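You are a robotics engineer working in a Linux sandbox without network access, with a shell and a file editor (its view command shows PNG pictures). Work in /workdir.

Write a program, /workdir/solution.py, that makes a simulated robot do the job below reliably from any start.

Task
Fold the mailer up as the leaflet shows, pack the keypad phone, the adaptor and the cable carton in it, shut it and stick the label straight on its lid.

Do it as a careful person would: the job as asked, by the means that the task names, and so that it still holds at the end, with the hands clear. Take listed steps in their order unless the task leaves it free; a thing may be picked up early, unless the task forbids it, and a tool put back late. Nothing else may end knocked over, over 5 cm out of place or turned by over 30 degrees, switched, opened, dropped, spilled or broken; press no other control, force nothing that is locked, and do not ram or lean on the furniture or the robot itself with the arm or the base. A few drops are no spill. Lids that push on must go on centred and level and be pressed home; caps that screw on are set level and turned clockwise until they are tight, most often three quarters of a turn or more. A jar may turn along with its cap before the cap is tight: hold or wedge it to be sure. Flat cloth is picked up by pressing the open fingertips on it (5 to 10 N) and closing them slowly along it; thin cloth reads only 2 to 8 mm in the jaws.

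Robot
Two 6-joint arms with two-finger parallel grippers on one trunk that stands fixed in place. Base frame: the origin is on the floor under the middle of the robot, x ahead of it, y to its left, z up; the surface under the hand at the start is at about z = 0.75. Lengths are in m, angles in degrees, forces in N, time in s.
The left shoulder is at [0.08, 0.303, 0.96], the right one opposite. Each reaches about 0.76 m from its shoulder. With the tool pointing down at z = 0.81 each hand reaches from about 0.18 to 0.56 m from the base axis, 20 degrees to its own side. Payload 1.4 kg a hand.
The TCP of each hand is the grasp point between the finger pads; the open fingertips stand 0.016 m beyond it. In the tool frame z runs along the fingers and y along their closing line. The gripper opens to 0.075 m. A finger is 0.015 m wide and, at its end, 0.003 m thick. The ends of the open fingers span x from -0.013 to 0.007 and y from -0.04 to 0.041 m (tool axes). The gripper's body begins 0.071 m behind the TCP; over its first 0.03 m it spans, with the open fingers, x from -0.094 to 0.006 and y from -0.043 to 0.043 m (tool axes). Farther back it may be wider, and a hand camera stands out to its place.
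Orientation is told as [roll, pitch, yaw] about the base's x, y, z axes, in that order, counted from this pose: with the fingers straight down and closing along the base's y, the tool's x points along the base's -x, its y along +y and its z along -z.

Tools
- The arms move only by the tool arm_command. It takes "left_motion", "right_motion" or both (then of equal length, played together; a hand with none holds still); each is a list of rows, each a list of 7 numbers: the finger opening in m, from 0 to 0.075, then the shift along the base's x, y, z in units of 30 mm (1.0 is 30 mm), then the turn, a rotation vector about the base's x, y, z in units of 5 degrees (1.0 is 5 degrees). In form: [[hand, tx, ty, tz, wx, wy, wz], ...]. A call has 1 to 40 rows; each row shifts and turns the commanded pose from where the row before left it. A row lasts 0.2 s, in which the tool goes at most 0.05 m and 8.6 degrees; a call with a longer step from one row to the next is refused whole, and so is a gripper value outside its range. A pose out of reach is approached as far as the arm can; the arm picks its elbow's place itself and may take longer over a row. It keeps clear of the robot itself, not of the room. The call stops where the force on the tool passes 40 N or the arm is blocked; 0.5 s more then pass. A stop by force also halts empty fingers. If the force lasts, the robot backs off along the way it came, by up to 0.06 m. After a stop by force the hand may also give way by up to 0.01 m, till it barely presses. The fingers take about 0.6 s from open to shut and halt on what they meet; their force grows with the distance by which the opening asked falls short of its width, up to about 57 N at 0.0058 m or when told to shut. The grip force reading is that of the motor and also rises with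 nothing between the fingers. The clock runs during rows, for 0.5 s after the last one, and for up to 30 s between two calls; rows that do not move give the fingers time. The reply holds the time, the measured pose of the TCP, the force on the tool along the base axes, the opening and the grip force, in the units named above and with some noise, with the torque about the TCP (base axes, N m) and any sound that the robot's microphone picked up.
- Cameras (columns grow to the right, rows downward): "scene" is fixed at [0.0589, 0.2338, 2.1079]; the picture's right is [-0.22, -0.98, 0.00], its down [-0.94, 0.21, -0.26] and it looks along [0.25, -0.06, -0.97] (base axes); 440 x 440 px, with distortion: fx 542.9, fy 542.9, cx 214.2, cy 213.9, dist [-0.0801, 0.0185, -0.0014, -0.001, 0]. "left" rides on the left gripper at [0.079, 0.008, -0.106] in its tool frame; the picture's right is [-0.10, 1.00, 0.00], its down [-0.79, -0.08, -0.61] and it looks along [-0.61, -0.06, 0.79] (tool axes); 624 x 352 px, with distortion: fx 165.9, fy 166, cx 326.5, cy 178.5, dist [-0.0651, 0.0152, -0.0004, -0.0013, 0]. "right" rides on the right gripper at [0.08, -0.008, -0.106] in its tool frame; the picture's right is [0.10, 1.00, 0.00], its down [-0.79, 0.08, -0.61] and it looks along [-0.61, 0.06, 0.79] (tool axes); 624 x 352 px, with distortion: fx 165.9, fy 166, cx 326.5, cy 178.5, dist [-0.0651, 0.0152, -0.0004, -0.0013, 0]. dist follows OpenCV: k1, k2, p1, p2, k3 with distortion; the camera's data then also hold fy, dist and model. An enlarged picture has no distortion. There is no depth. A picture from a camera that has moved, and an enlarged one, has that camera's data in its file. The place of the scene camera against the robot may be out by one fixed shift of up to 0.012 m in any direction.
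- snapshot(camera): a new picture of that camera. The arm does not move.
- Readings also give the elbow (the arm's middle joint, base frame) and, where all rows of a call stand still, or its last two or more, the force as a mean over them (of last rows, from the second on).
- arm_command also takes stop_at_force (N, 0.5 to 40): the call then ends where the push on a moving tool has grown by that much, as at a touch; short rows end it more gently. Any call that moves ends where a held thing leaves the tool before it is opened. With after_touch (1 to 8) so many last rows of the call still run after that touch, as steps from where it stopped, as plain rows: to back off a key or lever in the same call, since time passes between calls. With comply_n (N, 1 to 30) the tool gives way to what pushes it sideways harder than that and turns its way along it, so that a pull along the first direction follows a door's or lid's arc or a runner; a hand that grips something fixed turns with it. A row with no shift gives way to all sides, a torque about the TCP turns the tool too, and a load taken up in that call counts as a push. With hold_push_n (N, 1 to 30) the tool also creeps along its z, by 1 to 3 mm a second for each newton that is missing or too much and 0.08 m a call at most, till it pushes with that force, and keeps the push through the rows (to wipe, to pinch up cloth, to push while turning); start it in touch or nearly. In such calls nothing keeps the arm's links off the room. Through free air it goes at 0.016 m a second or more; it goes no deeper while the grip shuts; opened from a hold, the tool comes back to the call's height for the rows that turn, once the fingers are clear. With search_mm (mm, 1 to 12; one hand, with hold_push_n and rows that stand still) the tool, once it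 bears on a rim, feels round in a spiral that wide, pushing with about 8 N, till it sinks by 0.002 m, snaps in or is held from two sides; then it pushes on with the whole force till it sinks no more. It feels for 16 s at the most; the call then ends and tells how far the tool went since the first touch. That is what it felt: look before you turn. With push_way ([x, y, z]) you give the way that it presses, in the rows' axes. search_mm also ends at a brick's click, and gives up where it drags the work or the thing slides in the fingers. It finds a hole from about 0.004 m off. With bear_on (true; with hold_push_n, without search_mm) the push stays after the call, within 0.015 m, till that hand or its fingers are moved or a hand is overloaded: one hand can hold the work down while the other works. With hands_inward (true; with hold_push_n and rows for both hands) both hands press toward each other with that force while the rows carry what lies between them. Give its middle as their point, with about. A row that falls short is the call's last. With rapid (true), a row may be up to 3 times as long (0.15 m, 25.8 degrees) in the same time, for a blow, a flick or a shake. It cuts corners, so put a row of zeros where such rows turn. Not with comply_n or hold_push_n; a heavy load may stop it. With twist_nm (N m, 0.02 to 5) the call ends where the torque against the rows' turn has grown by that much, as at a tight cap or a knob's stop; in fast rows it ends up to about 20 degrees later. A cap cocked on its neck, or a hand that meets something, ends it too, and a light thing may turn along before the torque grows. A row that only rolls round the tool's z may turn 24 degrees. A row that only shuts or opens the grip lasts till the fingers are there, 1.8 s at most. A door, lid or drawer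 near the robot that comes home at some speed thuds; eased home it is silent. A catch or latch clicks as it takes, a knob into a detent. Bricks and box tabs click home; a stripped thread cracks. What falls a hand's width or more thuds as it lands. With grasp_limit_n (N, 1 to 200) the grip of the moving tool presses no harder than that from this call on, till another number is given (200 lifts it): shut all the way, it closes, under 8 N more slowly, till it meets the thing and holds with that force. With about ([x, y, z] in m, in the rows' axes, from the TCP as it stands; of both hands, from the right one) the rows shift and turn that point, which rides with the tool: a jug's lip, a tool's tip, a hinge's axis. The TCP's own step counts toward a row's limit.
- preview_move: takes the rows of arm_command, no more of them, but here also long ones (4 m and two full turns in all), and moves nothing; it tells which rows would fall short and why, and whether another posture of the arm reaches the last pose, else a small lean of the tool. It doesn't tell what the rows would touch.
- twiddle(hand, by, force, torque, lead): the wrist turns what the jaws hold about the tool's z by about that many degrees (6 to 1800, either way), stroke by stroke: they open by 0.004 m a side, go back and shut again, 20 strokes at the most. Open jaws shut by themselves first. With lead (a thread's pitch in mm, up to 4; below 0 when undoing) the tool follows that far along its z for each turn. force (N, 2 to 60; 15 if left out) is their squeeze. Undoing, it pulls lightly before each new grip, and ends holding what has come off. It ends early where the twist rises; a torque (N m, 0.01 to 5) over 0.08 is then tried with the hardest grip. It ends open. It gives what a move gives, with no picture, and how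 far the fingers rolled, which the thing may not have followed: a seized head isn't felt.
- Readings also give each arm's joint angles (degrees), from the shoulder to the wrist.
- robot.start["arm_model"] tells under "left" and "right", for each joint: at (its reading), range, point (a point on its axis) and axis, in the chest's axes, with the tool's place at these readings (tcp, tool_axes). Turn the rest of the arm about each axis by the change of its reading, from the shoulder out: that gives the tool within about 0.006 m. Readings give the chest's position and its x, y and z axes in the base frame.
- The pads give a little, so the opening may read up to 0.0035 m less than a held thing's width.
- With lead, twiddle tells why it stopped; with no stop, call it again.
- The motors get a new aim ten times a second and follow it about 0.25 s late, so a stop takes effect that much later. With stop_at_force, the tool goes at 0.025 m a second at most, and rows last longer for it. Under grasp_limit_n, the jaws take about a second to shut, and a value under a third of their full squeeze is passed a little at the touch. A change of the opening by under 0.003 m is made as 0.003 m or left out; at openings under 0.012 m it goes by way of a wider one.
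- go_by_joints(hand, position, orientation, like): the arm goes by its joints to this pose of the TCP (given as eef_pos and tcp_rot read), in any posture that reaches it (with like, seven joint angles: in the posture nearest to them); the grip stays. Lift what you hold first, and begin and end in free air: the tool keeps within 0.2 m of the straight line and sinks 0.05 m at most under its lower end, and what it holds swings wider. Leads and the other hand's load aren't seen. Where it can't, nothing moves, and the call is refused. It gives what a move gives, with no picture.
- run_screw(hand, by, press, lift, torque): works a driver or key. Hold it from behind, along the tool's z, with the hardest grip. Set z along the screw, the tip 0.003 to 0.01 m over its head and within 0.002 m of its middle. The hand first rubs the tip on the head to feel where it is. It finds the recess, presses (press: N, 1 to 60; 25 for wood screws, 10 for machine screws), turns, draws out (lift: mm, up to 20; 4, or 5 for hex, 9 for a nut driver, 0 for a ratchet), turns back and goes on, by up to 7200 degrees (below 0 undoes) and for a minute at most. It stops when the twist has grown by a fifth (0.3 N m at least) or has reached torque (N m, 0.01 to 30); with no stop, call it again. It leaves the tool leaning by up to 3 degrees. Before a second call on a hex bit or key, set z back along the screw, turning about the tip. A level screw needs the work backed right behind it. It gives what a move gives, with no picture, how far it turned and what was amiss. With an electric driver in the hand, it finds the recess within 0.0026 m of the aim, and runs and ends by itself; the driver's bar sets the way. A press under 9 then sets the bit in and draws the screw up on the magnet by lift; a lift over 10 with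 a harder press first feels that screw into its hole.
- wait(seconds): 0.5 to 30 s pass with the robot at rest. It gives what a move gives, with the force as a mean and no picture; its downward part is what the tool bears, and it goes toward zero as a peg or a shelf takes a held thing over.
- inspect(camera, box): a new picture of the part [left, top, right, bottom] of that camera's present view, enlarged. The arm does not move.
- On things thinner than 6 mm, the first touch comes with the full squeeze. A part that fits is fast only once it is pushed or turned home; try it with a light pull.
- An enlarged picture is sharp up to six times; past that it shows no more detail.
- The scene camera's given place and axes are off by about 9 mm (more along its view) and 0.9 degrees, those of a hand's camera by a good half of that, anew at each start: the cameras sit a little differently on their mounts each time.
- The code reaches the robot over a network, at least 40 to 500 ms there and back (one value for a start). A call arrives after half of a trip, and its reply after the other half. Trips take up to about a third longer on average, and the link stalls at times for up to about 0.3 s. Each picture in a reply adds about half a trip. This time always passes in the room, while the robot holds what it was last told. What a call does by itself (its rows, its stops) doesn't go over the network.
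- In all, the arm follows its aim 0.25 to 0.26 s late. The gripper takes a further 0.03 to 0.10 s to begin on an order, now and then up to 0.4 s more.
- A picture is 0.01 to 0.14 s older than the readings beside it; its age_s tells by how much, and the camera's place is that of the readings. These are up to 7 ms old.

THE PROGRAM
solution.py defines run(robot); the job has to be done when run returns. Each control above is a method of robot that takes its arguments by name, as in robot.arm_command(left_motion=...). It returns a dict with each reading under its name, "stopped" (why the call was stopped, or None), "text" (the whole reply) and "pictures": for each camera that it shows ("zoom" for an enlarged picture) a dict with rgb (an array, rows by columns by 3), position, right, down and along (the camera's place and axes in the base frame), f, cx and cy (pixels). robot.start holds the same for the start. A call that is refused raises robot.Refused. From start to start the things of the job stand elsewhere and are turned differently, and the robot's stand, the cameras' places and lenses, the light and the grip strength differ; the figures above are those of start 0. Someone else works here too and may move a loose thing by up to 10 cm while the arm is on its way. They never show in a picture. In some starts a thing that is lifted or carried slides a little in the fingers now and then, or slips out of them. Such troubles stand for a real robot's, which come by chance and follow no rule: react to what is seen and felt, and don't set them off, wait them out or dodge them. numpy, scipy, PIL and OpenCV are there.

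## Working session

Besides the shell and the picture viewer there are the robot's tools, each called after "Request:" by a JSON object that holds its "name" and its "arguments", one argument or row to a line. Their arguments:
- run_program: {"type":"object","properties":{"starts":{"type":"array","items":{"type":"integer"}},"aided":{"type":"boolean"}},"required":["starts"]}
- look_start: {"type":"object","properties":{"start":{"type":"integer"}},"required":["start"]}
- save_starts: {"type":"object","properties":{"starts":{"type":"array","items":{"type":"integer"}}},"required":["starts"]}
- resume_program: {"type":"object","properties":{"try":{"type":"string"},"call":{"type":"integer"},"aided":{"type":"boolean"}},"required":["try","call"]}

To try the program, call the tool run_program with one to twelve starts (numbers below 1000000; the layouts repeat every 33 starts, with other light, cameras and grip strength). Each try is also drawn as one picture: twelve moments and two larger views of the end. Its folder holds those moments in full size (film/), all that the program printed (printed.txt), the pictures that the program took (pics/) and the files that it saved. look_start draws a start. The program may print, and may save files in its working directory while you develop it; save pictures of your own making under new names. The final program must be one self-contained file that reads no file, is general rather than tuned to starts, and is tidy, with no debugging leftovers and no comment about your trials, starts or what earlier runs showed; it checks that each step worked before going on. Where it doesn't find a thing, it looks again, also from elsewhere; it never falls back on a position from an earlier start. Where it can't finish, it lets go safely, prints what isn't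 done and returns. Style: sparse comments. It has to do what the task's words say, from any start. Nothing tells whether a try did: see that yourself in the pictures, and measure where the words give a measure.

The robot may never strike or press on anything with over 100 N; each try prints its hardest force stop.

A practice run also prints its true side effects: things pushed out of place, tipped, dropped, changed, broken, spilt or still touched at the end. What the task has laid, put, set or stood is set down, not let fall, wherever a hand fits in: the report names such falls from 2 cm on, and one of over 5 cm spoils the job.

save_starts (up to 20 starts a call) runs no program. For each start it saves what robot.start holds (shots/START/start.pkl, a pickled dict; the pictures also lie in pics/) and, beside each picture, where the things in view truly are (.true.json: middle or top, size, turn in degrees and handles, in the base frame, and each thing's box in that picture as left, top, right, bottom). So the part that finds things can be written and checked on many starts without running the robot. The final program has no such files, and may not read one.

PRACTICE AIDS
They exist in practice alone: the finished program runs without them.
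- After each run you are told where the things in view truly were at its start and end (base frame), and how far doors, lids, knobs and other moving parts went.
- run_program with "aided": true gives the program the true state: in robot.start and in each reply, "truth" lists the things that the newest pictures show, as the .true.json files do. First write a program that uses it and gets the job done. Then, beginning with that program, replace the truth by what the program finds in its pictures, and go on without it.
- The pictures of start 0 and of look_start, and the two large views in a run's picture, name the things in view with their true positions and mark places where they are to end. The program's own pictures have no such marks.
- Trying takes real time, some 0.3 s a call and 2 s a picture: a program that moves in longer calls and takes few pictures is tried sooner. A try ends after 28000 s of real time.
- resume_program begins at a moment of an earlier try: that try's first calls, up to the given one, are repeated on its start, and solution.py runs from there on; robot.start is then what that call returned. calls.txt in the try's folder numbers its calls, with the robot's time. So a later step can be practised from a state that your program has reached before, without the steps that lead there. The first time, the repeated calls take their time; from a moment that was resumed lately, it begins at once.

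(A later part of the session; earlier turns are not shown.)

```bash
cd /workdir && cat src/a_core.py
```

```text
"""Folds a roll-end mailer, packs three things in it, shuts it and labels it.

Lengths are in metres and angles in degrees. The mailer's frame has its origin on the bench under
the middle of the floor panel, u towards the lid, v to the left and z up.
"""
import copy
import functools
import itertools
import re

import cv2
import numpy as np
from scipy.ndimage import distance_transform_edt
from scipy.optimize import least_squares
from scipy.sparse import csr_matrix
from scipy.sparse.csgraph import dijkstra
from scipy.spatial import cKDTree
from scipy.spatial.transform import Rotation

BENCH = 0.75
HANDS = ("left", "right")
SIDE = {"left": 1, "right": -1}
OTHER = {"left": "right", "right": "left"}
DOWN = np.diag([-1.0, 1.0, -1.0])
OPEN = 0.075
TIP = 0.016


class Trouble(Exception):
    """A step could not be finished."""


def vec(*a):
    return np.array(a, float)


UP = vec(0, 0, 1)


def unit(a):
    return a / np.linalg.norm(a)


def cross(a, b):
    return vec(a[1] * b[2] - a[2] * b[1], a[2] * b[0] - a[0] * b[2], a[0] * b[1] - a[1] * b[0])


def expm(w):
    return cv2.Rodrigues(np.asarray(w, float))[0]


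def logm(R):
    return Rotation.from_matrix(R).as_rotvec()


def rx(a):
    return expm((np.radians(a), 0, 0))


def ry(a):
    return expm((0, np.radians(a), 0))


def rz(a):
    return expm((0, 0, np.radians(a)))


def sin(a):
    return np.sin(np.radians(a))


def cos(a):
    return np.cos(np.radians(a))


def wrap(a, period=360):
    return (a + period / 2) % period - period / 2


def ramp(a, low, high):
    return np.clip((a - low) / (high - low), 0, 1).astype(np.float32)


class Pose:
    """A place and orientation of the TCP, the finger opening, and the force and moment that the hand exerts."""

    def __init__(self, p, R, w, load=(0,) * 6):
        self.p, self.R, self.w, self.load = p, R, w, vec(*load)

    def point(self, x=0.0, y=0.0, z=TIP):
        return self.p + self.R @ vec(x, y, z)

    def shifted(self, d):
        return Pose(self.p + d, self.R, self.w, self.load)

    def opened(self, w):
        return Pose(self.p, self.R, w, self.load)

    def eased(self, share=0.0):
        return Pose(self.p, self.R, self.w, share * self.load)

    def pushing(self, force, point=(0, 0, TIP)):
        return Pose(self.p, self.R, self.w, self.load + np.r_[force, cross(self.R @ vec(*point), force)])

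    def towards(self, other, s):
        turn = expm(s * logm(other.R @ self.R.T))
        return Pose(self.p + s * (other.p - self.p), turn @ self.R, self.w + s * (other.w - self.w),
                    self.load + s * (other.load - self.load))


class Frame:
    """A place and heading on the bench."""

    def __init__(self, x, y, yaw):
        self.o, self.yaw, self.R = vec(x, y, BENCH), yaw, rz(yaw)

    @property
    def place(self):
        return vec(*self.o[:2], self.yaw)

    def near(self, other, distance, turn):
        return np.linalg.norm(self.o - other.o) < distance and abs(wrap(self.yaw - other.yaw)) < turn

    def out(self, p):
        return np.asarray(p, float) @ self.R.T + self.o

    def into(self, p):
        return (np.asarray(p, float) - self.o) @ self.R

    def pose(self, p, turn, w, point=(0, 0, TIP), push=(0, 0, 0)):
        """The pose, turned so from pointing down, that puts this point of the tool at p."""
        R = self.R @ turn @ DOWN
        return Pose(self.out(p) - R @ vec(*point), R, w).pushing(self.R @ push, point)

    def swung(self, pose, pivot, turn):
        pivot, turn = self.out(pivot), self.R @ turn @ self.R.T
        return Pose(pivot + turn @ (pose.p - pivot), turn @ pose.R, pose.w, pose.load)


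class Arm:
    """Kinematics of one arm, and a linear model of how far it truly lies from its readings."""

    JOINTS = [0, 1, 3, 4, 5, 6]
    # joint zeros, sag, shift and tilt of the mount, link lengths, then the camera's shift and turn
    MEAN = vec(*[0] * 6, 0.0005, 0.002, 0.007, 0.008, *[0] * 13)
    SPREAD = vec(*[0.012] * 3, *[0.04] * 3, 0.001, 0.002, 0.005, 0.01, *[0.004] * 3, 0.004, 0.004,
                 0.002, 0.002, *[0.004] * 3, *[0.006] * 3)
    STIFFNESS = vec(68, 68, 68, 11, 11, 10)
    FRICTION = np.radians([0.17, 0.72, 0.52, 0.42, 0.33, 0.33])
    DROOP = np.radians([0, 0, -0.28, 0.12, 0, 0])
    REVERSAL = np.radians([0.1, 0.15, 0.15, 0.3, 0.3, 0.3])
    # the corners of the hand, and the edge of the robot's deck (x, z) that the arm keeps them from
    HULL = np.array([(0.094, 0, -0.124)] + [(x, s * y, z) for s in (1, -1) for x, y, z in (
        (0.004, 0.055, -0.06), (-0.098, 0.052, -0.06), (0.002, 0.042, -0.022), (-0.05, 0.012, -0.142), (-0.025, 0.015, -0.195))])
    DECK = vec(0.154, 0.864)

    def __init__(self, name, start):
        model = start["arm_model"][name]
        chest = vec(*start["chest position"])
        self.name = name
        self.zero = np.radians(model["at"])[self.JOINTS]
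        self.limits = np.radians(model["range"])[self.JOINTS] + (0.04, -0.04)
        self.limits[2, 0] = 0.6
        self.points = np.array(model["point"])[self.JOINTS] + chest
        self.axes = np.array([unit(vec(*model["axis"][j])) for j in self.JOINTS])
        self.tcp = vec(*model["tcp"]) + chest
        self.tool = Rotation.from_matrix(np.array(model["tool_axes"]).T).as_matrix()
        self.errors = self.MEAN.copy()
        self.read(start)
        self.restart(self.reading.w)

    def restart(self, w):
        """Takes the measured pose for the commanded one, as the robot does after a stop."""
        self.command, self.aim = self.reading.opened(w), self.actual.opened(w)
        self.wanted, self.heading, self.bias = self.q, np.zeros(6), np.zeros(3)

    def read(self, reply):
        n = self.name
        R = Rotation.from_euler("xyz", reply[n + "_tcp_rot"], degrees=True).as_matrix() @ DOWN
        self.reading = Pose(vec(*reply[n + "_eef_pos"]), R, float(np.clip(reply[n + "_width"], 0, OPEN)))
        self.q = np.radians(reply[n + "_joint angles"])[self.JOINTS]
        self.force = vec(*reply[n + "_contact_force"])

    def forward(self, q):
        R, t, axes, points = np.eye(3), np.zeros(3), [], []
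        for axis, point, angle in zip(self.axes, self.points, q - self.zero):
            axes.append(R @ axis)
            points.append(R @ point + t)
            turn = expm(axis * angle)
            t = t + R @ (point - turn @ point)
            R = R @ turn
        p, axes, points = R @ self.tcp + t, np.array(axes), np.array(points)
        return p, R @ self.tool, np.vstack([np.cross(axes, p - points).T, axes.T]), points

    def inverse(self, pose, q, weight=0.2):
        """Joint angles for a pose, and how far they miss it; out of reach, the place goes before the turn."""
        low, high = self.limits.T
        for _ in range(30):
            p, R, J, _ = self.forward(q)
            e = np.r_[pose.p - p, weight * logm(pose.R @ R.T)]
            if np.linalg.norm(e) < 2e-4:
                break
            J[3:] *= weight
            for _ in range(2):
                step = J.T @ np.linalg.solve(J @ J.T + 1e-5 * np.eye(6), e)
                J[:, (q <= low) & (step < 0) | (q >= high) & (step > 0)] = 0
            q = np.clip(q + step / max(1.0, abs(step).max() / 0.4), low, high)
            if abs(step).max() < 1e-3:
                break
        miss = np.linalg.norm(e)
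        return (self.inverse(pose, q, 0.03)[0] if miss > 0.002 and weight > 0.1 else q), miss

    def error_terms(self, q):
        """The TCP's shift and turn for one unit of each of the arm's own errors."""
        p, R, J, pts = self.forward(q)
        masses = [(pts[1:3].mean(0), 1.2, 1), (pts[2:4].mean(0), 1.0, 2), (pts[3], 0.8, 3),
                  (p + R @ vec(-0.04, 0, -0.1), 0.7, 5)]
        load = [sum(cross(c - pts[j], (0, 0, -9.8 * m)) @ J[3:, j] for c, m, last in masses if last >= j)
                for j in range(1, 5)]
        shifts = [np.r_[d, 0, 0, 0] for d in np.eye(3)]
        tilts = [np.r_[cross(a, p - pts[0]), a] for a in np.eye(3)[:2]]
        links = [np.r_[unit(pts[j + 1] - pts[j]), 0, 0, 0] for j in (1, 2)]
        return np.column_stack([J, J[:, 1:5] * load, *shifts, *tilts, *links])

    def corrected(self, pose, q, sign=1):
        e = sign * self.error_terms(q) @ self.errors[:-6]
        return Pose(pose.p + e[:3], expm(e[3:]) @ pose.R, pose.w)

    @property
    def actual(self):
        return self.corrected(self.reading, self.q)

    def links(self, q):
        """Points along the middle of the forearm and the wrist."""
        _, _, J, pts = self.forward(q)
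        ends = ((pts[2], pts[3]), (pts[3], pts[4]), (pts[3] - 0.02 * J[3:, 3], pts[3] + 0.02 * J[3:, 3]), (pts[4], pts[4] + 0.04 * J[3:, 4]))
        return np.concatenate([np.linspace(a, b, 12) for a, b in ends])

    def deck_gap(self, pose):
        corners = (self.HULL @ pose.R.T + pose.p)[:, ::2]
        return np.linalg.norm(np.maximum(corners - self.DECK, 0), axis=1).min() - 0.017

    def reaches(self, *poses, gap=0.008):
        q = self.q
        for pose in poses:
            q, miss = self.inverse(pose, q)
            if miss > 0.002 or self.deck_gap(self.corrected(pose, q, -1)) < gap:
                return False
        return True

    @property
    def lag(self):
        return self.aim.point() - self.actual.point()

    def lean_in(self, most, axes=(1, 1, 1)):
        """Adds the push that makes up for the lag, up to so many newtons in the soft directions."""
        _, R, J, _ = self.forward(self.q)
        J = J[:3] + np.cross(J[3:].T, TIP * R[:, 2]).T
        give, ways = np.linalg.eigh(J / self.STIFFNESS @ J.T)
        most = np.maximum(most, 0.004 / give)
        self.bias = ways @ np.clip(self.bias @ ways + 0.75 * (self.lag * axes @ ways) / give, -most, most)

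    def rows(self, way):
        """Command rows that lead the soft joints by their friction and by the push that is wanted."""
        q, rows = self.q, []
        for k, pose in enumerate(way):
            q, _ = self.inverse(pose, q)
            q, _ = self.inverse(self.corrected(pose, q, -1), q)
            wanted = q + self.forward(q)[2].T @ pose.pushing(self.bias).load / self.STIFFNESS
            self.heading = np.clip(self.heading + (wanted - self.wanted) / self.REVERSAL, -1, 1)
            self.wanted = wanted
            p, R = self.forward(wanted + self.FRICTION * self.heading + self.DROOP)[:2]
            while True:
                shift, turn = p - self.command.p, logm(R @ self.command.R.T)
                s = 1 / max(1.0, np.linalg.norm(shift) / 0.049, np.linalg.norm(turn) / np.radians(8.5))
                w = float(np.clip(pose.w, 0, OPEN))
                rows.append([w, *(s * shift / 0.03).tolist(), *(s * np.degrees(turn) / 5).tolist()])
                self.command = Pose(self.command.p + s * shift, expm(s * turn) @ self.command.R, w)
                if s == 1 or k < len(way) - 1:
                    break
        self.aim = way[-1]
        return rows

    def take_back(self, rows, short, aim):
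        """Of these rows only the first was played, and it fell short by so much."""
        steps = np.array(rows)[:, 1:] * np.repeat((0.03, np.radians(5)), 3)
        steps[0] *= min(1, short / max(np.linalg.norm(steps[0, :3]), 1e-6))
        for step in steps[::-1]:
            self.command = Pose(self.command.p - step[:3], expm(-step[3:]) @ self.command.R, aim.w)
        self.aim = aim

    def rejoin(self):
        """In free air, corrects the record of the commanded pose by how far the arm lies from its aim."""
        actual = self.actual
        self.command = Pose(self.command.p + actual.p - self.aim.p, actual.R @ self.aim.R.T @ self.command.R, self.command.w)


class Rig:
    """Moves the two arms along paths that are given in true coordinates."""

    def __init__(self, robot):
        self.robot = robot
        self.arm = {h: Arm(h, robot.start) for h in HANDS}
        self.reply = robot.start
        self.clicks = 0

    def call(self, **arguments):
        self.reply = self.robot.arm_command(**arguments)
        for arm in self.arm.values():
            arm.read(self.reply)
        self.clicks += self.reply["text"].count("click")
        return self.reply["stopped"]

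    def previews(self, hand, poses):
        """Whether the robot itself finds these poses in reach, one after the other."""
        arm, rows = self.arm[hand], []
        q, last = arm.q, arm.command
        for pose in poses:
            q, _ = arm.inverse(pose, q)
            pose = arm.corrected(pose, q, -1)
            rows.append([float(pose.w), *((pose.p - last.p) / 0.03).tolist(), *(np.degrees(logm(pose.R @ last.R.T)) / 5).tolist()])
            last = pose
        return "fall short" not in self.robot.preview_move(**{hand + "_motion": rows})["text"]

    def move(self, step=0.02, turn=6.0, rest=0, options=None, resumes=2, **paths):
        """Goes through the poses given for each hand; says whether it got to the end."""
        paths = {h: list(p) if isinstance(p, (list, tuple)) else [p] for h, p in paths.items()}
        ways = {h: [self.arm[h].aim] for h in paths}
        for k in range(max(map(len, paths.values()))):
            legs = {h: (ways[h][-1], p[min(k, len(p) - 1)]) for h, p in paths.items()}
            n = int(np.ceil(max(max(np.linalg.norm(b.p - a.p) / step, abs(b.w - a.w) / max(step, 0.006),
                                    np.degrees(np.linalg.norm(logm(b.R @ a.R.T))) / turn,
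                                    np.linalg.norm(b.load - a.load) / 6, 1)
                                for a, b in legs.values()) - 1e-6))
            for h, (a, b) in legs.items():
                ways[h] += [a.towards(b, (i + 1) / n) for i in range(n)]
        rows = {h: self.arm[h].rows(way[1:] + way[-1:] * rest) for h, way in ways.items()}
        length = max(map(len, rows.values()))
        rows = {h: r + [[r[-1][0], 0, 0, 0, 0, 0, 0]] * (length - len(r)) for h, r in rows.items()}
        for i in range(0, length, 40):
            stopped = self.call(**{h + "_motion": r[i:i + 40] for h, r in rows.items()}, **options or {})
            if stopped:
                told = re.search(r"row (\d+) \((left|right) hand", stopped)
                row, culprit = (i + int(told[1]), told[2]) if told else (i + 1, None)
                remaining = {h: way[min(row, len(way) - 1):] for h, way in ways.items()}
                self.recover(remaining, culprit, resumes)
                harmless = "left the tool" in stopped or told and culprit not in ways
                return bool(harmless and resumes) and self.move(step, turn, 0, options, resumes - 1, **remaining)
            short = re.search(r"(left|right) hand out of reach.*?row (\d+).*?(?:short by ([\d.]+) m|$)", self.reply["text"], re.M)
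            if short:
                row = i + int(short[2])
                for h, way in ways.items():
                    missed = h == short[1]
                    self.arm[h].take_back(rows[h][row - 1:], missed * float(short[3] or 0), way[min(row, len(way) - 1) - missed])
                return False
        return True

    def recover(self, remaining, culprit, again):
        """A stop takes the push off both hands: one that was holding the work takes it up again."""
        holds = {h: (arm.aim.eased(0.8 if h == culprit else 1), arm.bias) for h, arm in self.arm.items() if h not in remaining}
        for h, arm in self.arm.items():
            arm.restart(remaining[h][0].w if h in remaining else arm.aim.w)
        for h, (aim, bias) in holds.items() if again else ():
            self.arm[h].bias = bias
            self.move(0.01, resumes=0, **{h: [aim.eased(), aim]})

    def follow(self, hand, poses, step=0.01, most=4.0, within=0.002, gate=1.0):
        """Goes through the poses, making up for light loads as they show; says whether it got there."""
        arm = self.arm[hand]
        for pose in poses:
            for _ in range(4):
                if not self.move(step, **{hand: pose}):
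                    return False
                lag = np.linalg.norm(arm.lag)
                if pose is poses[-1] and lag < within:
                    return True
                arm.lean_in(most)
                if pose is not poses[-1] and lag < gate:
                    break
        return lag < 3 * within

    def relax(self, hand):
        self.arm[hand].bias = np.zeros(3)

    def nudge(self, hand, shift, step=0.01):
        return self.move(step, **{hand: self.arm[hand].aim.shifted(vec(*shift))})
```

```bash
cd /workdir && sed -n 1,135p runs/097_start125/log.txt | cut -c1-170 | grep -v "^[0-9]* \(pick\|travel\|follow\|set_down\|withdraw\|calibrate\)"; sed -n 200,360p src/e_fold.py
```

```text
   ~park l[ 0 -1 -1] r[0 1 0]
   .find_blank (0.295 -0.021 3) [-7 16  1] -0 t0
   ~park l[-1  1  1]
   ~park r[-1  1  1]
   .calibrate [0.1 0.1 0.1 0.1 0.1] (0.289 -0.009 3) [-2  3  1] -0 t0
   .find_blank (0.289 -0.009 3) [-2  3  1] -0 t0
   .fit_label (0.432 -0.310 19) 0.0750 1.00
   .find_label (0.432 -0.310 19) [-3  3 75] -1 t0
   .search keypad phone plain 0.94 (0.449 0.280 62) [2 1 8] -1 t0
   .search adaptor white 0.92 (0.552 0.207 238) [ 9 -2 11] 3 t0
   .search cable carton green 0.97 (0.654 0.292 48) [1 2 9] -1 t0
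#### survey call 21 t=29 real 47
21 #### m[-2 3 1] -0 
== ckpt survey call 21
   .plan 11.8 (0.370 0.050 0) (0.395 0.070 5) (0.395 0.070 5) (0.395 0.160 0) (0.400 0.060 5) (0.400 0.060 5) ['keypad phone', 'adaptor'] edge 0.178
   .search keypad phone plain 0.96 (0.449 0.280 60) [1 1 8] 1 t0
   .previews True
   .previews True
   .previews True
   .previews True
   .previews True
   .previews True
   .travel True
   .in_place True
   .pick True keypad phone (0, 33) w47
   .travel True
   .set_down True keypad phone [272 290   8] -33 t0
   .travel True
   .search adaptor white 0.90 (0.551 0.207 238) [ 8  0 11] 3 t0
   .previews True
   .previews True
   .previews True
   .previews True
   .previews True
   .previews True
   .travel True
   .in_place True
   .pick True adaptor (180, 33) w38
   .travel True
   .set_down True adaptor [101 371  11] 178 t0
   .travel True
   .search cable carton green 0.97 (0.654 0.292 48) [1 2 9] -1 t0
#### make_room call 70 t=111 real 148
70 #### m[-2 3 1] -0 
== ckpt make_room call 70
   .find_blank (0.289 -0.009 3) [-2  3  1] -0 t0
72 drag+9 L[182 112 88] F[-5 1 -1] w0 R[ 0 -201 84] F[1 0 1] w0 m[-2 3 1] -0 
73 drag+10 L[177 113 -1] F[3 0 8] w0 R[-8 -204 0] F[1 1 6] w0 m[-2 3 2] -0 
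74 drag+18 L[202 130 -1] F[-4 -1 4] w0 R[28 -186 3] F[-2 0 0] w0 m[17 17 2] -1 
75 drag+16 R[28 -186 1] F[0 0 1] w0 m[17 17 2] -1 
76 drag+16 R[27 -186 0] F[-2 -2 7] w0 m[17 17 2] -1 
77 drag+18 L[234 159 -2] F[-4 -1 3] w0 R[56 -159 0] F[-3 -2 5] w0 m[43 41 2] -1 
78 drag+18 L[276 157 -2] F[-6 1 4] w0 R[77 -148 -1] F[-3 -2 5] w0 m[67 51 2] -3 
79 drag+23 L[276 156 -2] F[0 1 4] w0 R[77 -147 -1] F[-4 -3 6] w0 m[67 51 2] -3 
80 drag+23 L[275 155 -2] F[0 0 4] w0 R[77 -147 0] F[-1 -3 5] w0 m[67 51 2] -3 
81 drag+27 L[275 154 18] F[0 -1 -1] w0 R[77 -148 15] F[0 1 -1] w0 m[67 51 2] -3 
82 drag+28 L[279 154 109] F[-4 0 -2] w0 R[77 -149 101] F[-1 0 -2] w0 m[67 51 2] -3 
   ~park l[-1  0  2] r[ 1 -1  1]
   .find_blank (0.355 0.044 0) [-2  2  2] -0 t0
85 drag+9 L[0 202 84] F[-2 0 0] w0 R[ 0 -200 86] F[-1 -1 0] w0 m[-2 2 2] -0 
86 drag+10 L[-4 201 0] F[1 0 6] w0 R[-9 -204 -1] F[0 0 6] w0 m[-2 2 2] -0 
87 drag+18 L[26 211 1] F[-5 -1 4] w0 R[22 -195 1] F[-2 -1 1] w0 m[5 6 2] -2 
88 drag+23 L[26 210 1] F[1 0 2] w0 R[19 -194 1] F[2 0 -2] w0 m[5 6 1] -2 
89 drag+23 L[25 209 1] F[2 1 3] w0 R[13 -195 1] F[1 0 0] w0 m[5 6 2] -2 
90 drag+27 L[26 209 22] F[-1 0 -2] w0 R[16 -195 21] F[-1 0 -1] w0 m[5 6 1] -2 
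91 drag+28 L[29 209 107] F[0 0 -1] w0 R[15 -195 106] F[1 0 -1] w0 m[5 6 1] -2 
   ~park l[-2  1  0] r[ 2 -2  1]
   .find_blank (0.361 0.048 -2) [-1  2  1] -0 t0
94 drag+9 L[4 200 84] F[-2 0 0] w0 R[ 0 -201 84] F[-2 -1 0] w0 m[-1 2 1] -0 
95 drag+10 L[-3 202 0] F[0 0 5] w0 R[-9 -204 -1] F[-1 -1 7] w0 m[-1 2 2] -0 
96 drag+18 L[5 210 0] F[-1 -1 4] w0 R[23 -200 0] F[-3 -1 0] w0 m[1 5 1] -1 
97 drag+23 L[5 207 0] F[-2 1 4] w0 R[21 -199 0] F[0 0 -1] w0 m[1 5 1] -1 
98 drag+23 L[5 207 0] F[-1 0 6] w0 R[17 -198 1] F[0 0 0] w0 m[1 5 1] -1 
99 drag+27 L[7 206 22] F[1 0 -1] w0 R[18 -198 22] F[1 2 -3] w0 m[1 5 2] -1 
100 drag+28 L[6 206 106] F[-1 -1 -1] w0 R[18 -198 107] F[-1 -1 -2] w0 m[1 5 2] -1 
   ~park l[-1 -2 -1] r[ 2 -1  2]
   .find_blank (0.364 0.050 -2) [-2  3  2] -1 t0
   .search keypad phone plain 0.95 (0.544 0.296 -30) [-2  1  8] 0 t0
   .search adaptor white 0.88 (0.378 0.370 178) [10  0 11] 3 t0
   .search cable carton green 0.97 (0.654 0.292 48) [1 2 9] -1 t0
   ~park l[-2  2 -3]
   ~park r[1 0 1]
   .calibrate [0.  0.1 0.4 0.1 0.8 0.5 1.3 0.1 0.3 0.9 0.2 0.1 0.5 1.3 1.5 0.3 0.5 0.3 1.4] (0.361 0.052 -3) [1 1 2] -0 t0
   .find_blank (0.361 0.052 -3) [1 1 2] -0 t0
#### place_blank call 149 t=233 real 331
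149 #### m[1 1 2] -0 
== ckpt place_blank call 149
150 pry_front+8 L[-81 58 41] F[-1 2 0] w75 m[1 1 2] -0 
152 pry_front+10 L[-84 60 1] F[-2 0 24] w75 m[1 1 1] -0 
153 pry_front+12 L[-85 60 0] F[-1 -1 26] w72 g4 m[0 1 1] -0 
154 pry_front+12 L[-83 60 0] F[-4 0 24] w70 g4 m[0 1 1] -0 
155 pry_front+12 L[-83 60 1] F[-4 0 24] w69 g22 m[0 1 1] -0 
156 pry_front+16 L[-80 60 14] F[-5 1 15] w67 g8 m[0 1 1] -0 fw=25
157 pry_front+16 L[-75 60 20] F[-3 -1 14] w64 m[-1 1 1] -0 fw=12
158 pry_front+21 L[-82 59 79] F[2 -1 1] w75 m[-1 1 2] -0 fw=12
   .pry_front True -0.047
   .measure 0.51 (0.360 0.052 -2) err [0 1 2] -1 t0 {'back': -1.2, 'lid': 0.0} [-0.0, -0.0, 12.3]
   track [360.  52.] -2.3 {} True
159 seen m[0 1 2] -1 fw=12
160 scoop_fro+3 R[-89 -78 73] F[-1 -9 4] w69 m[0 1 2] -1 fw=12
161 hold+2 L[91 71 78] F[-4 0 0] w0 m[0 1 2] -1 fw=12
162 hold+3 L[87 73 5] F[-1 0 14] w0 m[0 1 2] -1 fw=12
        name, s = f"{hand} {wall} ear", 1 if wall == "back" else -1

        def at(fold, out=None, behind=0.004, push=0.0):
            out = out or np.interp(fold, (10, 50, 100, 140), (0.041, 0.035, 0.035, 0.04))
            turn = lean(hand, np.interp(fold, (45, 110), (46, 33)), 22, 90) if wall == "back" else lean(hand, 12, 25, -55)
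            give = np.interp(fold, (95, 170), (0, 20 * loose))
            return self.on_panel(name, {name: fold, wall: self.mailer.folds[wall] - give}, (s * 0.088, SIDE[hand] * (0.0922 + out), -behind), turn, push)

        first = at(-5, 0.07, 0.018)
        self.rig.move(0.04, 7.5, **{hand: first.shifted(self.frame.R @ vec(-0.02, SIDE[hand] * 0.03, 0.09))})
        self.rig.move(0.015, **{hand: [first, at(-5, 0.043, 0.017)]})
        self.rig.follow(hand, [at(a, push=1.2) for a in (25, 50, 75, 100, 125, 148, 172 if wall == "back" else 166)], most=1.8, within=0.008)
        self.rig.relax(hand)
        self.rig.move(0.015, **{hand: [at(a) for a in (145, 120, 95, 70)] + [at(65, 0.07, 0.01)]})
        self.rig.move(0.04, **{hand: self.arm[hand].aim.shifted(self.frame.R @ vec(-0.01, SIDE[hand] * 0.02, 0.08))})
        self.mailer.folds[name] = 86

    def stand_back(self):
        move, rest = self.rig.move, self.mailer.folds["back"] - 6
        outside = self.on_lid(rest, 0, 0.16, 0.01)
        move(0.04, 7.5, left=outside.shifted(0.04 * UP))
        move(0.02, left=[outside, self.on_lid(rest, 0, 0.09, 0.02)] + [self.on_lid(a, 0, 0.072) for a in (rest + 12, 85, 96)])
        move(0.02, left=[self.on_lid(78, 0, 0.072, 0.01), self.on_lid(76, 0, 0.165, 0.01)])
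        self.mailer.folds["back"] = 82

    def on_side(self, hand, outer, over=0, w=0.0, roll=0, reach=0.04, behind=0.004):
        """The leading fingertip on the inner wall, which is rolled so far over the outer wall."""
        folds = {f"{hand} outer": outer, f"{hand} top": over / 2, f"{hand} inner": over / 2}
        R, t = Mailer(self.frame, folds).placements()[f"{hand} inner"]
        p = self.frame.into(R @ vec(0, SIDE[hand] * (0.1656 + reach), -behind) + t)
        return self.finger(p, lean(hand, 32, roll), w, (0, -SIDE[hand], 0))

    def raise_side(self, hand):
        """Tips the mailer to get under the side, and sweeps it upright; says whether it went up freely."""
        move, holder, s = self.rig.move, OTHER[hand], SIDE[hand]
        level = self.arm[holder].aim.eased()
        tipped = self.frame.swung(level, (0, -s * 0.11, 0), rx(s * 10))
        outside = self.on_side(hand, 14, roll=45, reach=0.085)
        move(0.04, 7.5, **{hand: outside.shifted(0.07 * UP)})
        move(0.01, **{holder: [level, tipped]})
        move(0.015, **{hand: [outside, self.on_side(hand, 16, roll=48, reach=0.048), self.on_side(hand, 26, roll=55, reach=0.044)]})
        move(0.01, **{holder: [level, level.pushing(-12 * UP)]})
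        sweep = [self.on_side(hand, a, roll=r) for a, r in ((42, 55), (58, 50), (74, 40), (90, 25))]
        if self.rig.follow(hand, sweep, within=0.005):
            return True
        self.rig.relax(hand)
        move(0.02, **{hand: [*sweep[1::-1], self.on_side(hand, 30, roll=50, reach=0.09), outside.shifted(0.09 * UP)]})
        return False

    def on_wall(self, hand, w=0.0, z=0.015, v=0.0923, push=(0, 0, 0)):
        return self.pose((0.004, SIDE[hand] * v, z), lean(hand, 32), w, push=vec(*push) * (1, SIDE[hand], 1))

    def roll_side(self, hand):
        """Rolls the inner wall over the ears and pushes its tabs home; says whether it had the side in hand."""
        move = self.rig.move
        path = [self.on_side(hand, 92, a, w, roll) for a, w, roll in
                ((22, 0, 15), (45, 0.02, 8), (68, 0.048, 4), (90, 0.068, 0), (112, 0.068, 0), (135, 0.064, 0))]
        for _ in range(3):
            self.rig.follow(hand, path, most=8, within=0.005)
            if self.arm[hand].force[2] < 12:
                break
            self.rig.relax(hand)
            path = [pose.shifted(SIDE[hand] * 0.005 * self.frame.R[:, 1]) for pose in path[-4:]]
        move(0.008, **{hand: [self.on_wall(hand, 0.058, 0.03, 0.088, (0, 2, -1)), self.on_wall(hand, 0.056, 0.018, push=(0, 2, -1))]})
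        self.rig.relax(hand)
        self.rig.clicks = 0
        for attempt in range(4):
            if attempt:
                move(0.01, rest=1, **{hand: [self.on_wall(hand, z=0.016), self.on_wall(hand, 0.04, 0.018)]})
            move(1, rest=3, **{hand: self.on_wall(hand, z=0.018, push=-3 * UP)})
            if self.arm[hand].reading.w < 0.005:
                return False
            move(1, rest=4, options={"grasp_limit_n": 8}, **{hand: self.on_wall(hand, z=0.018, push=-6 * UP)})
            move(0.005, rest=4, **{hand: self.on_wall(hand, z=0.014, push=-17 * UP)})
            move(0.005, rest=2, options={"grasp_limit_n": 200}, **{hand: self.on_wall(hand, z=0.012, push=-12 * UP)})
            move(rest=1, **{hand: self.arm[hand].aim})
            if self.rig.clicks:
                break
        else:
            raise Trouble(f"the tabs of the {hand} wall did not click home")
        self.mailer.folds |= rolled(hand)
        return True

    def track_walls(self):
        self.track(*(() if self.mailer.folds["left outer"] else ("back",)))

    def carry(self, hand, frame):
        """Moves the mailer, held by this hand, to another place; says whether it is still in hand."""
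        here, old = self.arm[hand].aim.eased(), self.frame
        if not old.near(frame, 0.008, 3):
            there = Pose(frame.out(old.into(here.p)), frame.R @ old.R.T @ here.R, here.w)
            self.rig.move(0.015, **{hand: [here, here.shifted(0.008 * UP), there.shifted(0.008 * UP)]})
            self.rig.follow(hand, [there.shifted(0.006 * UP)], most=1)
            self.rig.relax(hand)
            self.rig.move(0.015, **{hand: [there, there.pushing(-12 * UP)]})
            self.mailer.frame = frame
        self.track_walls()
        return self.pinches(hand) and self.frame.near(frame, 0.025, 8)

    def secure(self, hand, stage, take):
        """Has this hand alone hold the mailer, by that grip, at the place that is planned for this stage."""
        for _ in range(5):
            if not self.pinches(hand):
                take(hand)
            if self.pinches(hand):
                self.leave(OTHER[hand])
                if self.carry(hand, Frame(*self.plan[stage])):
                    return
            self.leave(hand)
            self.track_walls()
        raise Trouble("the mailer could not be taken in hand")

    def on_ears(self, hand, u=0.0065, z=0.012, w=0.0, push=(0, 0, 0)):
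        return self.pose((u + self.ear_shift[hand], SIDE[hand] * 0.0922, z), lean(hand, 32), w, push=push)

    def straddle_ears(self, hand, u, z):
        self.rig.move(0.04, 7.5, **{hand: self.on_ears(hand, -0.02, 0.1, 0.036)})
        self.rig.follow(hand, [self.on_ears(hand, 0.0, 0.072, 0.036)], 0.02, 0)
        self.rig.follow(hand, [self.on_ears(hand, u, z, 0.036)], 0.012, 0, 0.0025)

    def clamp_ears(self, hand):
        """Takes both ears of one side in one light pinch, slides it down till the walls stand, and grips."""
        def slid(mm, push):
            return self.on_ears(hand, 0.012 - 0.001 * mm, 0.022 - 0.0013 * mm, push=push)

        move, slide = self.rig.move, 0.0
        self.straddle_ears(hand, 0.012, 0.022)
        for limit in (6, 7.5, 5):
            move(1, rest=6, options={"grasp_limit_n": limit}, **{hand: slid(0, (0, 0, 0))})
            if self.squeeze(hand) < 18:
                break
        for _ in range(7):
            seen = self.mailer.folds["back"] = self.measure(("back",), 0.02)[1].folds["back"]
            if seen > 84.6 or slide > 13:
                break
            slide += np.clip(0.6 * (86 - seen), 1, 3.5)
            move(0.0015, **{hand: slid(slide, (-1, 0, -2))})
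        for limit in (200, 45, 200):
            move(0.003, rest=3, options={"grasp_limit_n": limit}, **{hand: self.arm[hand].aim})
            if self.squeeze(hand) > 35 and limit == 200:
                break
        move(0.003, **{hand: slid(slide, -min(12, 0.35 * self.squeeze(hand)) * UP)})

    def front_stands(self, hand):
        """Whether the last picture shows the front wall still held up by the ears in this hand."""
        stands = self.see_front()
        if not stands:
            self.ear_shift[hand] = max(-0.005, self.ear_shift[hand] - 0.003)
        return stands

    def walls_stand(self, hand, within):
        if not self.front_stands(hand):
            return False
        if self.mailer.folds["back"] < 80:
            self.ear_shift[hand] = min(0.005, self.ear_shift[hand] + 0.003)
        return abs(self.mailer.folds["back"] - 86) < within

    def take_ears(self, hand):
        self.straddle_ears(hand, 0.0065, 0.012)
        self.rig.move(0.01, rest=3, **{hand: self.on_ears(hand)})
        self.rig.move(0.01, **{hand: self.on_ears(hand, push=-12 * UP)})
```

```bash
cd /workdir && for s in 123 132 143 153 124 134 109 118 100 104 125 113; do echo "== $s $(grep -m1 '\.plan' runs/097_start$s/log.txt | cut -c1-130)"; grep -n -E ">>|STOP" runs/097_start$s/log.txt | cut -c1-190 | head -8; done; for d in runs/09[56]_start*; do echo "$d $(grep -m1 '\.plan' $d/log.txt | cut -c9-40) $(grep -c '>>' $d/log.txt)"; done
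```

```text
== 123    .plan 68.6 (0.375 0.090 10) (0.400 0.110 10) (0.400 0.110 10) (0.385 0.140 0) (0.400 0.020 5) (0.370 0.060 5) [] edge 0.273
302:  [294] >> heard: click, click
342:  [325] >> heard: click, click
509:  [446] STOP stopped in row 1 (right hand): the held thing left the tool; the commanded pose is now the measured one [1.1, 1.2, 0.8] [-1.5, -1.1, 0.3]
== 132    .plan 196.7 (0.370 0.090 10) (0.400 0.110 10) (0.390 0.120 0) (0.395 0.180 0) (0.400 0.100 5) (0.370 0.120 5) [] edge 0.223
31:  [36] STOP stopped in row 4 (left hand): the held thing left the tool; the commanded pose is now the measured one [1.0, 0.1, 0.1] [-0.1, -0.2, -0.9]
159:  [179] >> right hand out of reach, approached as far as the arm can: row 2 (row 2: the arm would meet the robot's body; short by 0.006 m and 0.0 degrees)
381:  [358] >> heard: click, click
422:  [390] >> heard: click, click
592:  [514] STOP stopped in row 5 (right hand): the held thing left the tool; the commanded pose is now the measured one [0.6, 1.4, 0.7] [-1.3, -0.3, 1.4]
== 143    .plan 10.6 (0.405 0.060 5) (0.420 0.110 10) (0.420 0.110 10) (0.440 0.180 10) (0.410 0.060 10) (0.410 0.060 10) ['keypad phone'
372:  [354] >> heard: click, click
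416:  [389] >> heard: click, click
581:  [508] STOP stopped in row 3 (right hand): the held thing left the tool; the commanded pose is now the measured one [0.8, -0.2, 0.0] [0.4, -0.6, -0.4]
== 153    .plan 11.6 (0.390 -0.010 0) (0.405 0.030 10) (0.405 0.030 10) (0.405 0.110 5) (0.400 0.060 5) (0.400 0.060 5) ['keypad phone', 
194:  [211] STOP stopped in row 3 (right hand): the held thing left the tool; the commanded pose is now the measured one [0.9, -0.9, 1.4] [-1.4, -0.8, 0.4]
320:  [313] STOP stopped in row 4 (left hand): the force on the tool passed its limit at 40 N (the readings are from after the stop); the commanded pose is now the measured one [0.0, 0.5, -0
510:  [475] >> heard: click, click
553:  [509] >> heard: click, click
718:  [628] STOP stopped in row 4 (right hand): the held thing left the tool; the commanded pose is now the measured one [0.4, -0.7, -0.3] [-1.2, 1.6, -1.4]
== 124    .plan 7.9 (0.400 0.000 0) (0.420 0.020 0) (0.420 0.020 0) (0.410 0.100 5) (0.400 0.060 5) (0.400 0.060 5) ['keypad phone', 'cab
341:  [326] >> heard: click, click
381:  [357] >> heard: click, click
544:  [474] STOP stopped in row 3 (right hand): the held thing left the tool; the commanded pose is now the measured one [0.4, 2.1, -0.2] [-0.2, -0.2, 0.2]
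== 134    .plan 6.0 (0.385 -0.010 15) (0.400 0.000 5) (0.400 0.000 5) (0.405 0.060 5) (0.405 0.060 5) (0.405 0.060 5) ['keypad phone'] ed
199:  [218] STOP stopped in row 3 (right hand): the held thing left the tool; the commanded pose is now the measured one [0.4, 0.3, 1.1] [-0.3, 0.2, 0.0]
250:  [263] STOP stopped in row 2 (left hand): the arm was blocked (hand on something outside); the commanded pose is now the measured one [1.0, 1.0, 0.0] [-0.4, 0.4, 2.2]
519:  [485] STOP stopped in row 4 (left hand): the force on the tool passed its limit at 40 N (the readings are from after the stop); the commanded pose is now the measured one [0.4, -0.9, 0
520:  [485] >> heard: click, click
562:  [518] >> heard: click, click
733:  [643] STOP stopped in row 1 (right hand): the held thing left the tool; the commanded pose is now the measured one [-0.2, 1.2, -0.1] [0.0, -0.8, 1.0]
== 109    .plan 9.7 (0.400 0.010 10) (0.400 0.010 10) (0.400 0.010 10) (0.400 0.060 5) (0.400 0.060 5) (0.400 0.060 5) ['keypad phone', '
211:  [228] STOP stopped in row 2 (left hand): the arm was blocked (hand on something outside); the commanded pose is now the measured one [0.1, -0.4, 0.4] [0.5, 1.0, 2.4]
383:  [361] >> heard: click, click
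425:  [394] >> heard: click, click
584:  [507] STOP stopped in row 3 (right hand): the held thing left the tool; the commanded pose is now the measured one [0.3, 0.4, 1.5] [-0.3, -0.3, 0.3]
652:  [562] STOP stopped in row 2 (left hand): the held thing left the tool; the commanded pose is now the measured one [-0.3, 0.0, 0.9] [0.2, -0.4, -0.1]
== 118    .plan 8.4 (0.375 -0.020 15) (0.405 0.020 10) (0.405 0.020 10) (0.405 0.070 5) (0.405 0.070 5) (0.405 0.070 5) ['keypad phone', 
220:  [234] STOP stopped in row 2 (left hand): the arm was blocked (hand on something outside); the commanded pose is now the measured one [1.2, -0.7, 1.4] [0.0, 0.8, 1.3]
437:  [408] >> heard: click, click
481:  [443] >> heard: click, click
561:  [501] STOP stopped in row 4 (left hand): the held thing left the tool; the commanded pose is now the measured one [-0.2, 0.1, 0.9] [0.5, -1.0, 0.1]
595:  [525] >> left hand out of reach, approached as far as the arm can: row 11 (row 11: the arm would meet the robot's body; short by 0.007 m and 0.0 degrees)
710:  [608] STOP stopped in row 4 (right hand): the held thing left the tool; the commanded pose is now the measured one [1.1, -0.1, -0.8] [-0.7, -1.1, -0.1]
== 100    .plan 13.7 (0.380 0.070 15) (0.385 0.050 0) (0.385 0.050 0) (0.385 0.120 0) (0.400 0.060 5) (0.400 0.060 5) ['keypad phone', 'a
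347:  [332] >> heard: click, click
389:  [365] >> heard: click, click
548:  [478] STOP stopped in row 4 (right hand): the held thing left the tool; the commanded pose is now the measured one [0.5, 0.0, 1.5] [-0.2, -0.3, 1.8]
== 104    .plan 41.6 (0.370 0.060 5) (0.400 0.080 5) (0.405 0.060 0) (0.410 0.180 0) (0.400 0.080 5) (0.400 0.080 5) ['cable carton'] edg
136:  [160] >> right hand out of reach, approached as far as the arm can: row 2 (row 2: the arm would meet the robot's body; short by 0.009 m and 0.0 degrees)
138:  [161] >> right hand out of reach, approached as far as the arm can: row 3 (row 3: the arm would meet the robot's body; short by 0.005 m and 0.0 degrees)
361:  [341] >> heard: click, click
402:  [373] >> heard: click, click
454:  [410] >> the left forearm leant on something, up to 5 N
565:  [489] STOP stopped in row 4 (right hand): the held thing left the tool; the commanded pose is now the measured one [0.7, 0.0, -0.4] [-0.4, 0.1, -1.1]
== 125    .plan 11.8 (0.370 0.050 0) (0.395 0.070 5) (0.395 0.070 5) (0.395 0.160 0) (0.400 0.060 5) (0.400 0.060 5) ['keypad phone', 'ad
137:  [164] >> right hand out of reach, approached as far as the arm can: row 1 (row 1: the arm would meet the robot's body; short by 0.012 m and 1.0 degrees)
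139:  [165] >> right hand out of reach, approached as far as the arm can: row 2 (row 2: the arm would meet the robot's body; short by 0.003 m and 0.0 degrees)
185:  [205] >> right hand out of reach, approached as far as the arm can: row 10 (row 10: the arm would meet the robot's body; short by 0.009 m and 2.0 degrees)
187:  [206] >> right hand out of reach, approached as far as the arm can: row 2 (row 2: the arm would meet the robot's body; short by 0.024 m and 4.0 degrees)
197:  [215] STOP stopped in row 2 (right hand): the force on the tool passed its limit at 40 N (the readings are from after the stop); the commanded pose is now the measured one [1.4, 0.7, -
198:  [216] >> right hand out of reach, approached as far as the arm can: row 3 (row 3: the arm would meet the robot's body; short by 0.012 m and 2.0 degrees)
216:  [226] >> right hand out of reach, approached as far as the arm can: row 2 (row 2: the arm would meet the robot's body; short by 0.011 m and 0.0 degrees)
218:  [227] >> right hand out of reach, approached as far as the arm can: row 2 (row 2: the arm would meet the robot's body; short by 0.009 m and 1.0 degrees)
== 113    .plan 44.1 (0.370 0.050 0) (0.385 0.050 0) (0.385 0.020 -5) (0.385 0.170 0) (0.395 0.060 5) (0.395 0.060 5) [] edge 0.238
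323:  [313] >> heard: click, click
364:  [345] >> heard: click, click
526:  [461] STOP stopped in row 3 (right hand): the held thing left the tool; the commanded pose is now the measured one [0.3, -1.0, 0.3] [0.4, -0.5, 1.2]
runs/095_start115  1.4 (0.390 0.010 0) (0.405 0.00 2
runs/095_start117  9.8 (0.390 0.010 10) (0.405 0.0 2
runs/095_start122  22.8 (0.385 0.080 20) (0.400 0. 2
runs/095_start123  68.6 (0.375 0.090 10) (0.400 0. 7
runs/095_start124  8.0 (0.400 0.010 0) (0.420 0.02 2
runs/095_start126  17.2 (0.370 -0.030 10) (0.400 0 4
runs/095_start128  22.1 (0.390 0.090 15) (0.400 0. 2
runs/095_start129  6.1 (0.400 0.030 0) (0.400 0.03 2
runs/095_start130  76.5 (0.365 0.090 20) (0.400 0. 2
runs/095_start17  5.2 (0.405 0.060 5) (0.405 0.06 3
runs/095_start2  6.0 (0.385 -0.010 15) (0.400 0. 2
runs/095_start4  45.0 (0.365 0.030 20) (0.400 0. 11
runs/096_start123  68.6 (0.375 0.090 10) (0.400 0. 0
runs/096_start132  0
runs/096_start138  1.7 (0.380 0.020 0) (0.395 0.02 2
runs/096_start141  9.7 (0.405 0.050 0) (0.405 0.08 2
runs/096_start143  11.2 (0.405 0.060 5) (0.420 0.1 2
runs/096_start145  6.7 (0.370 0.050 0) (0.385 0.02 2
runs/096_start146  34.2 (0.370 0.050 0) (0.385 0.0 2
runs/096_start151  8.4 (0.375 0.000 15) (0.405 0.0 2
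runs/096_start152  1.5 (0.410 0.030 0) (0.410 0.03 2
runs/096_start153  11.7 (0.390 -0.010 0) (0.405 0. 5
runs/096_start160  5.0 (0.400 0.070 5) (0.400 0.05 3
runs/096_start4  45.2 (0.365 0.030 20) (0.400 0. 4
```

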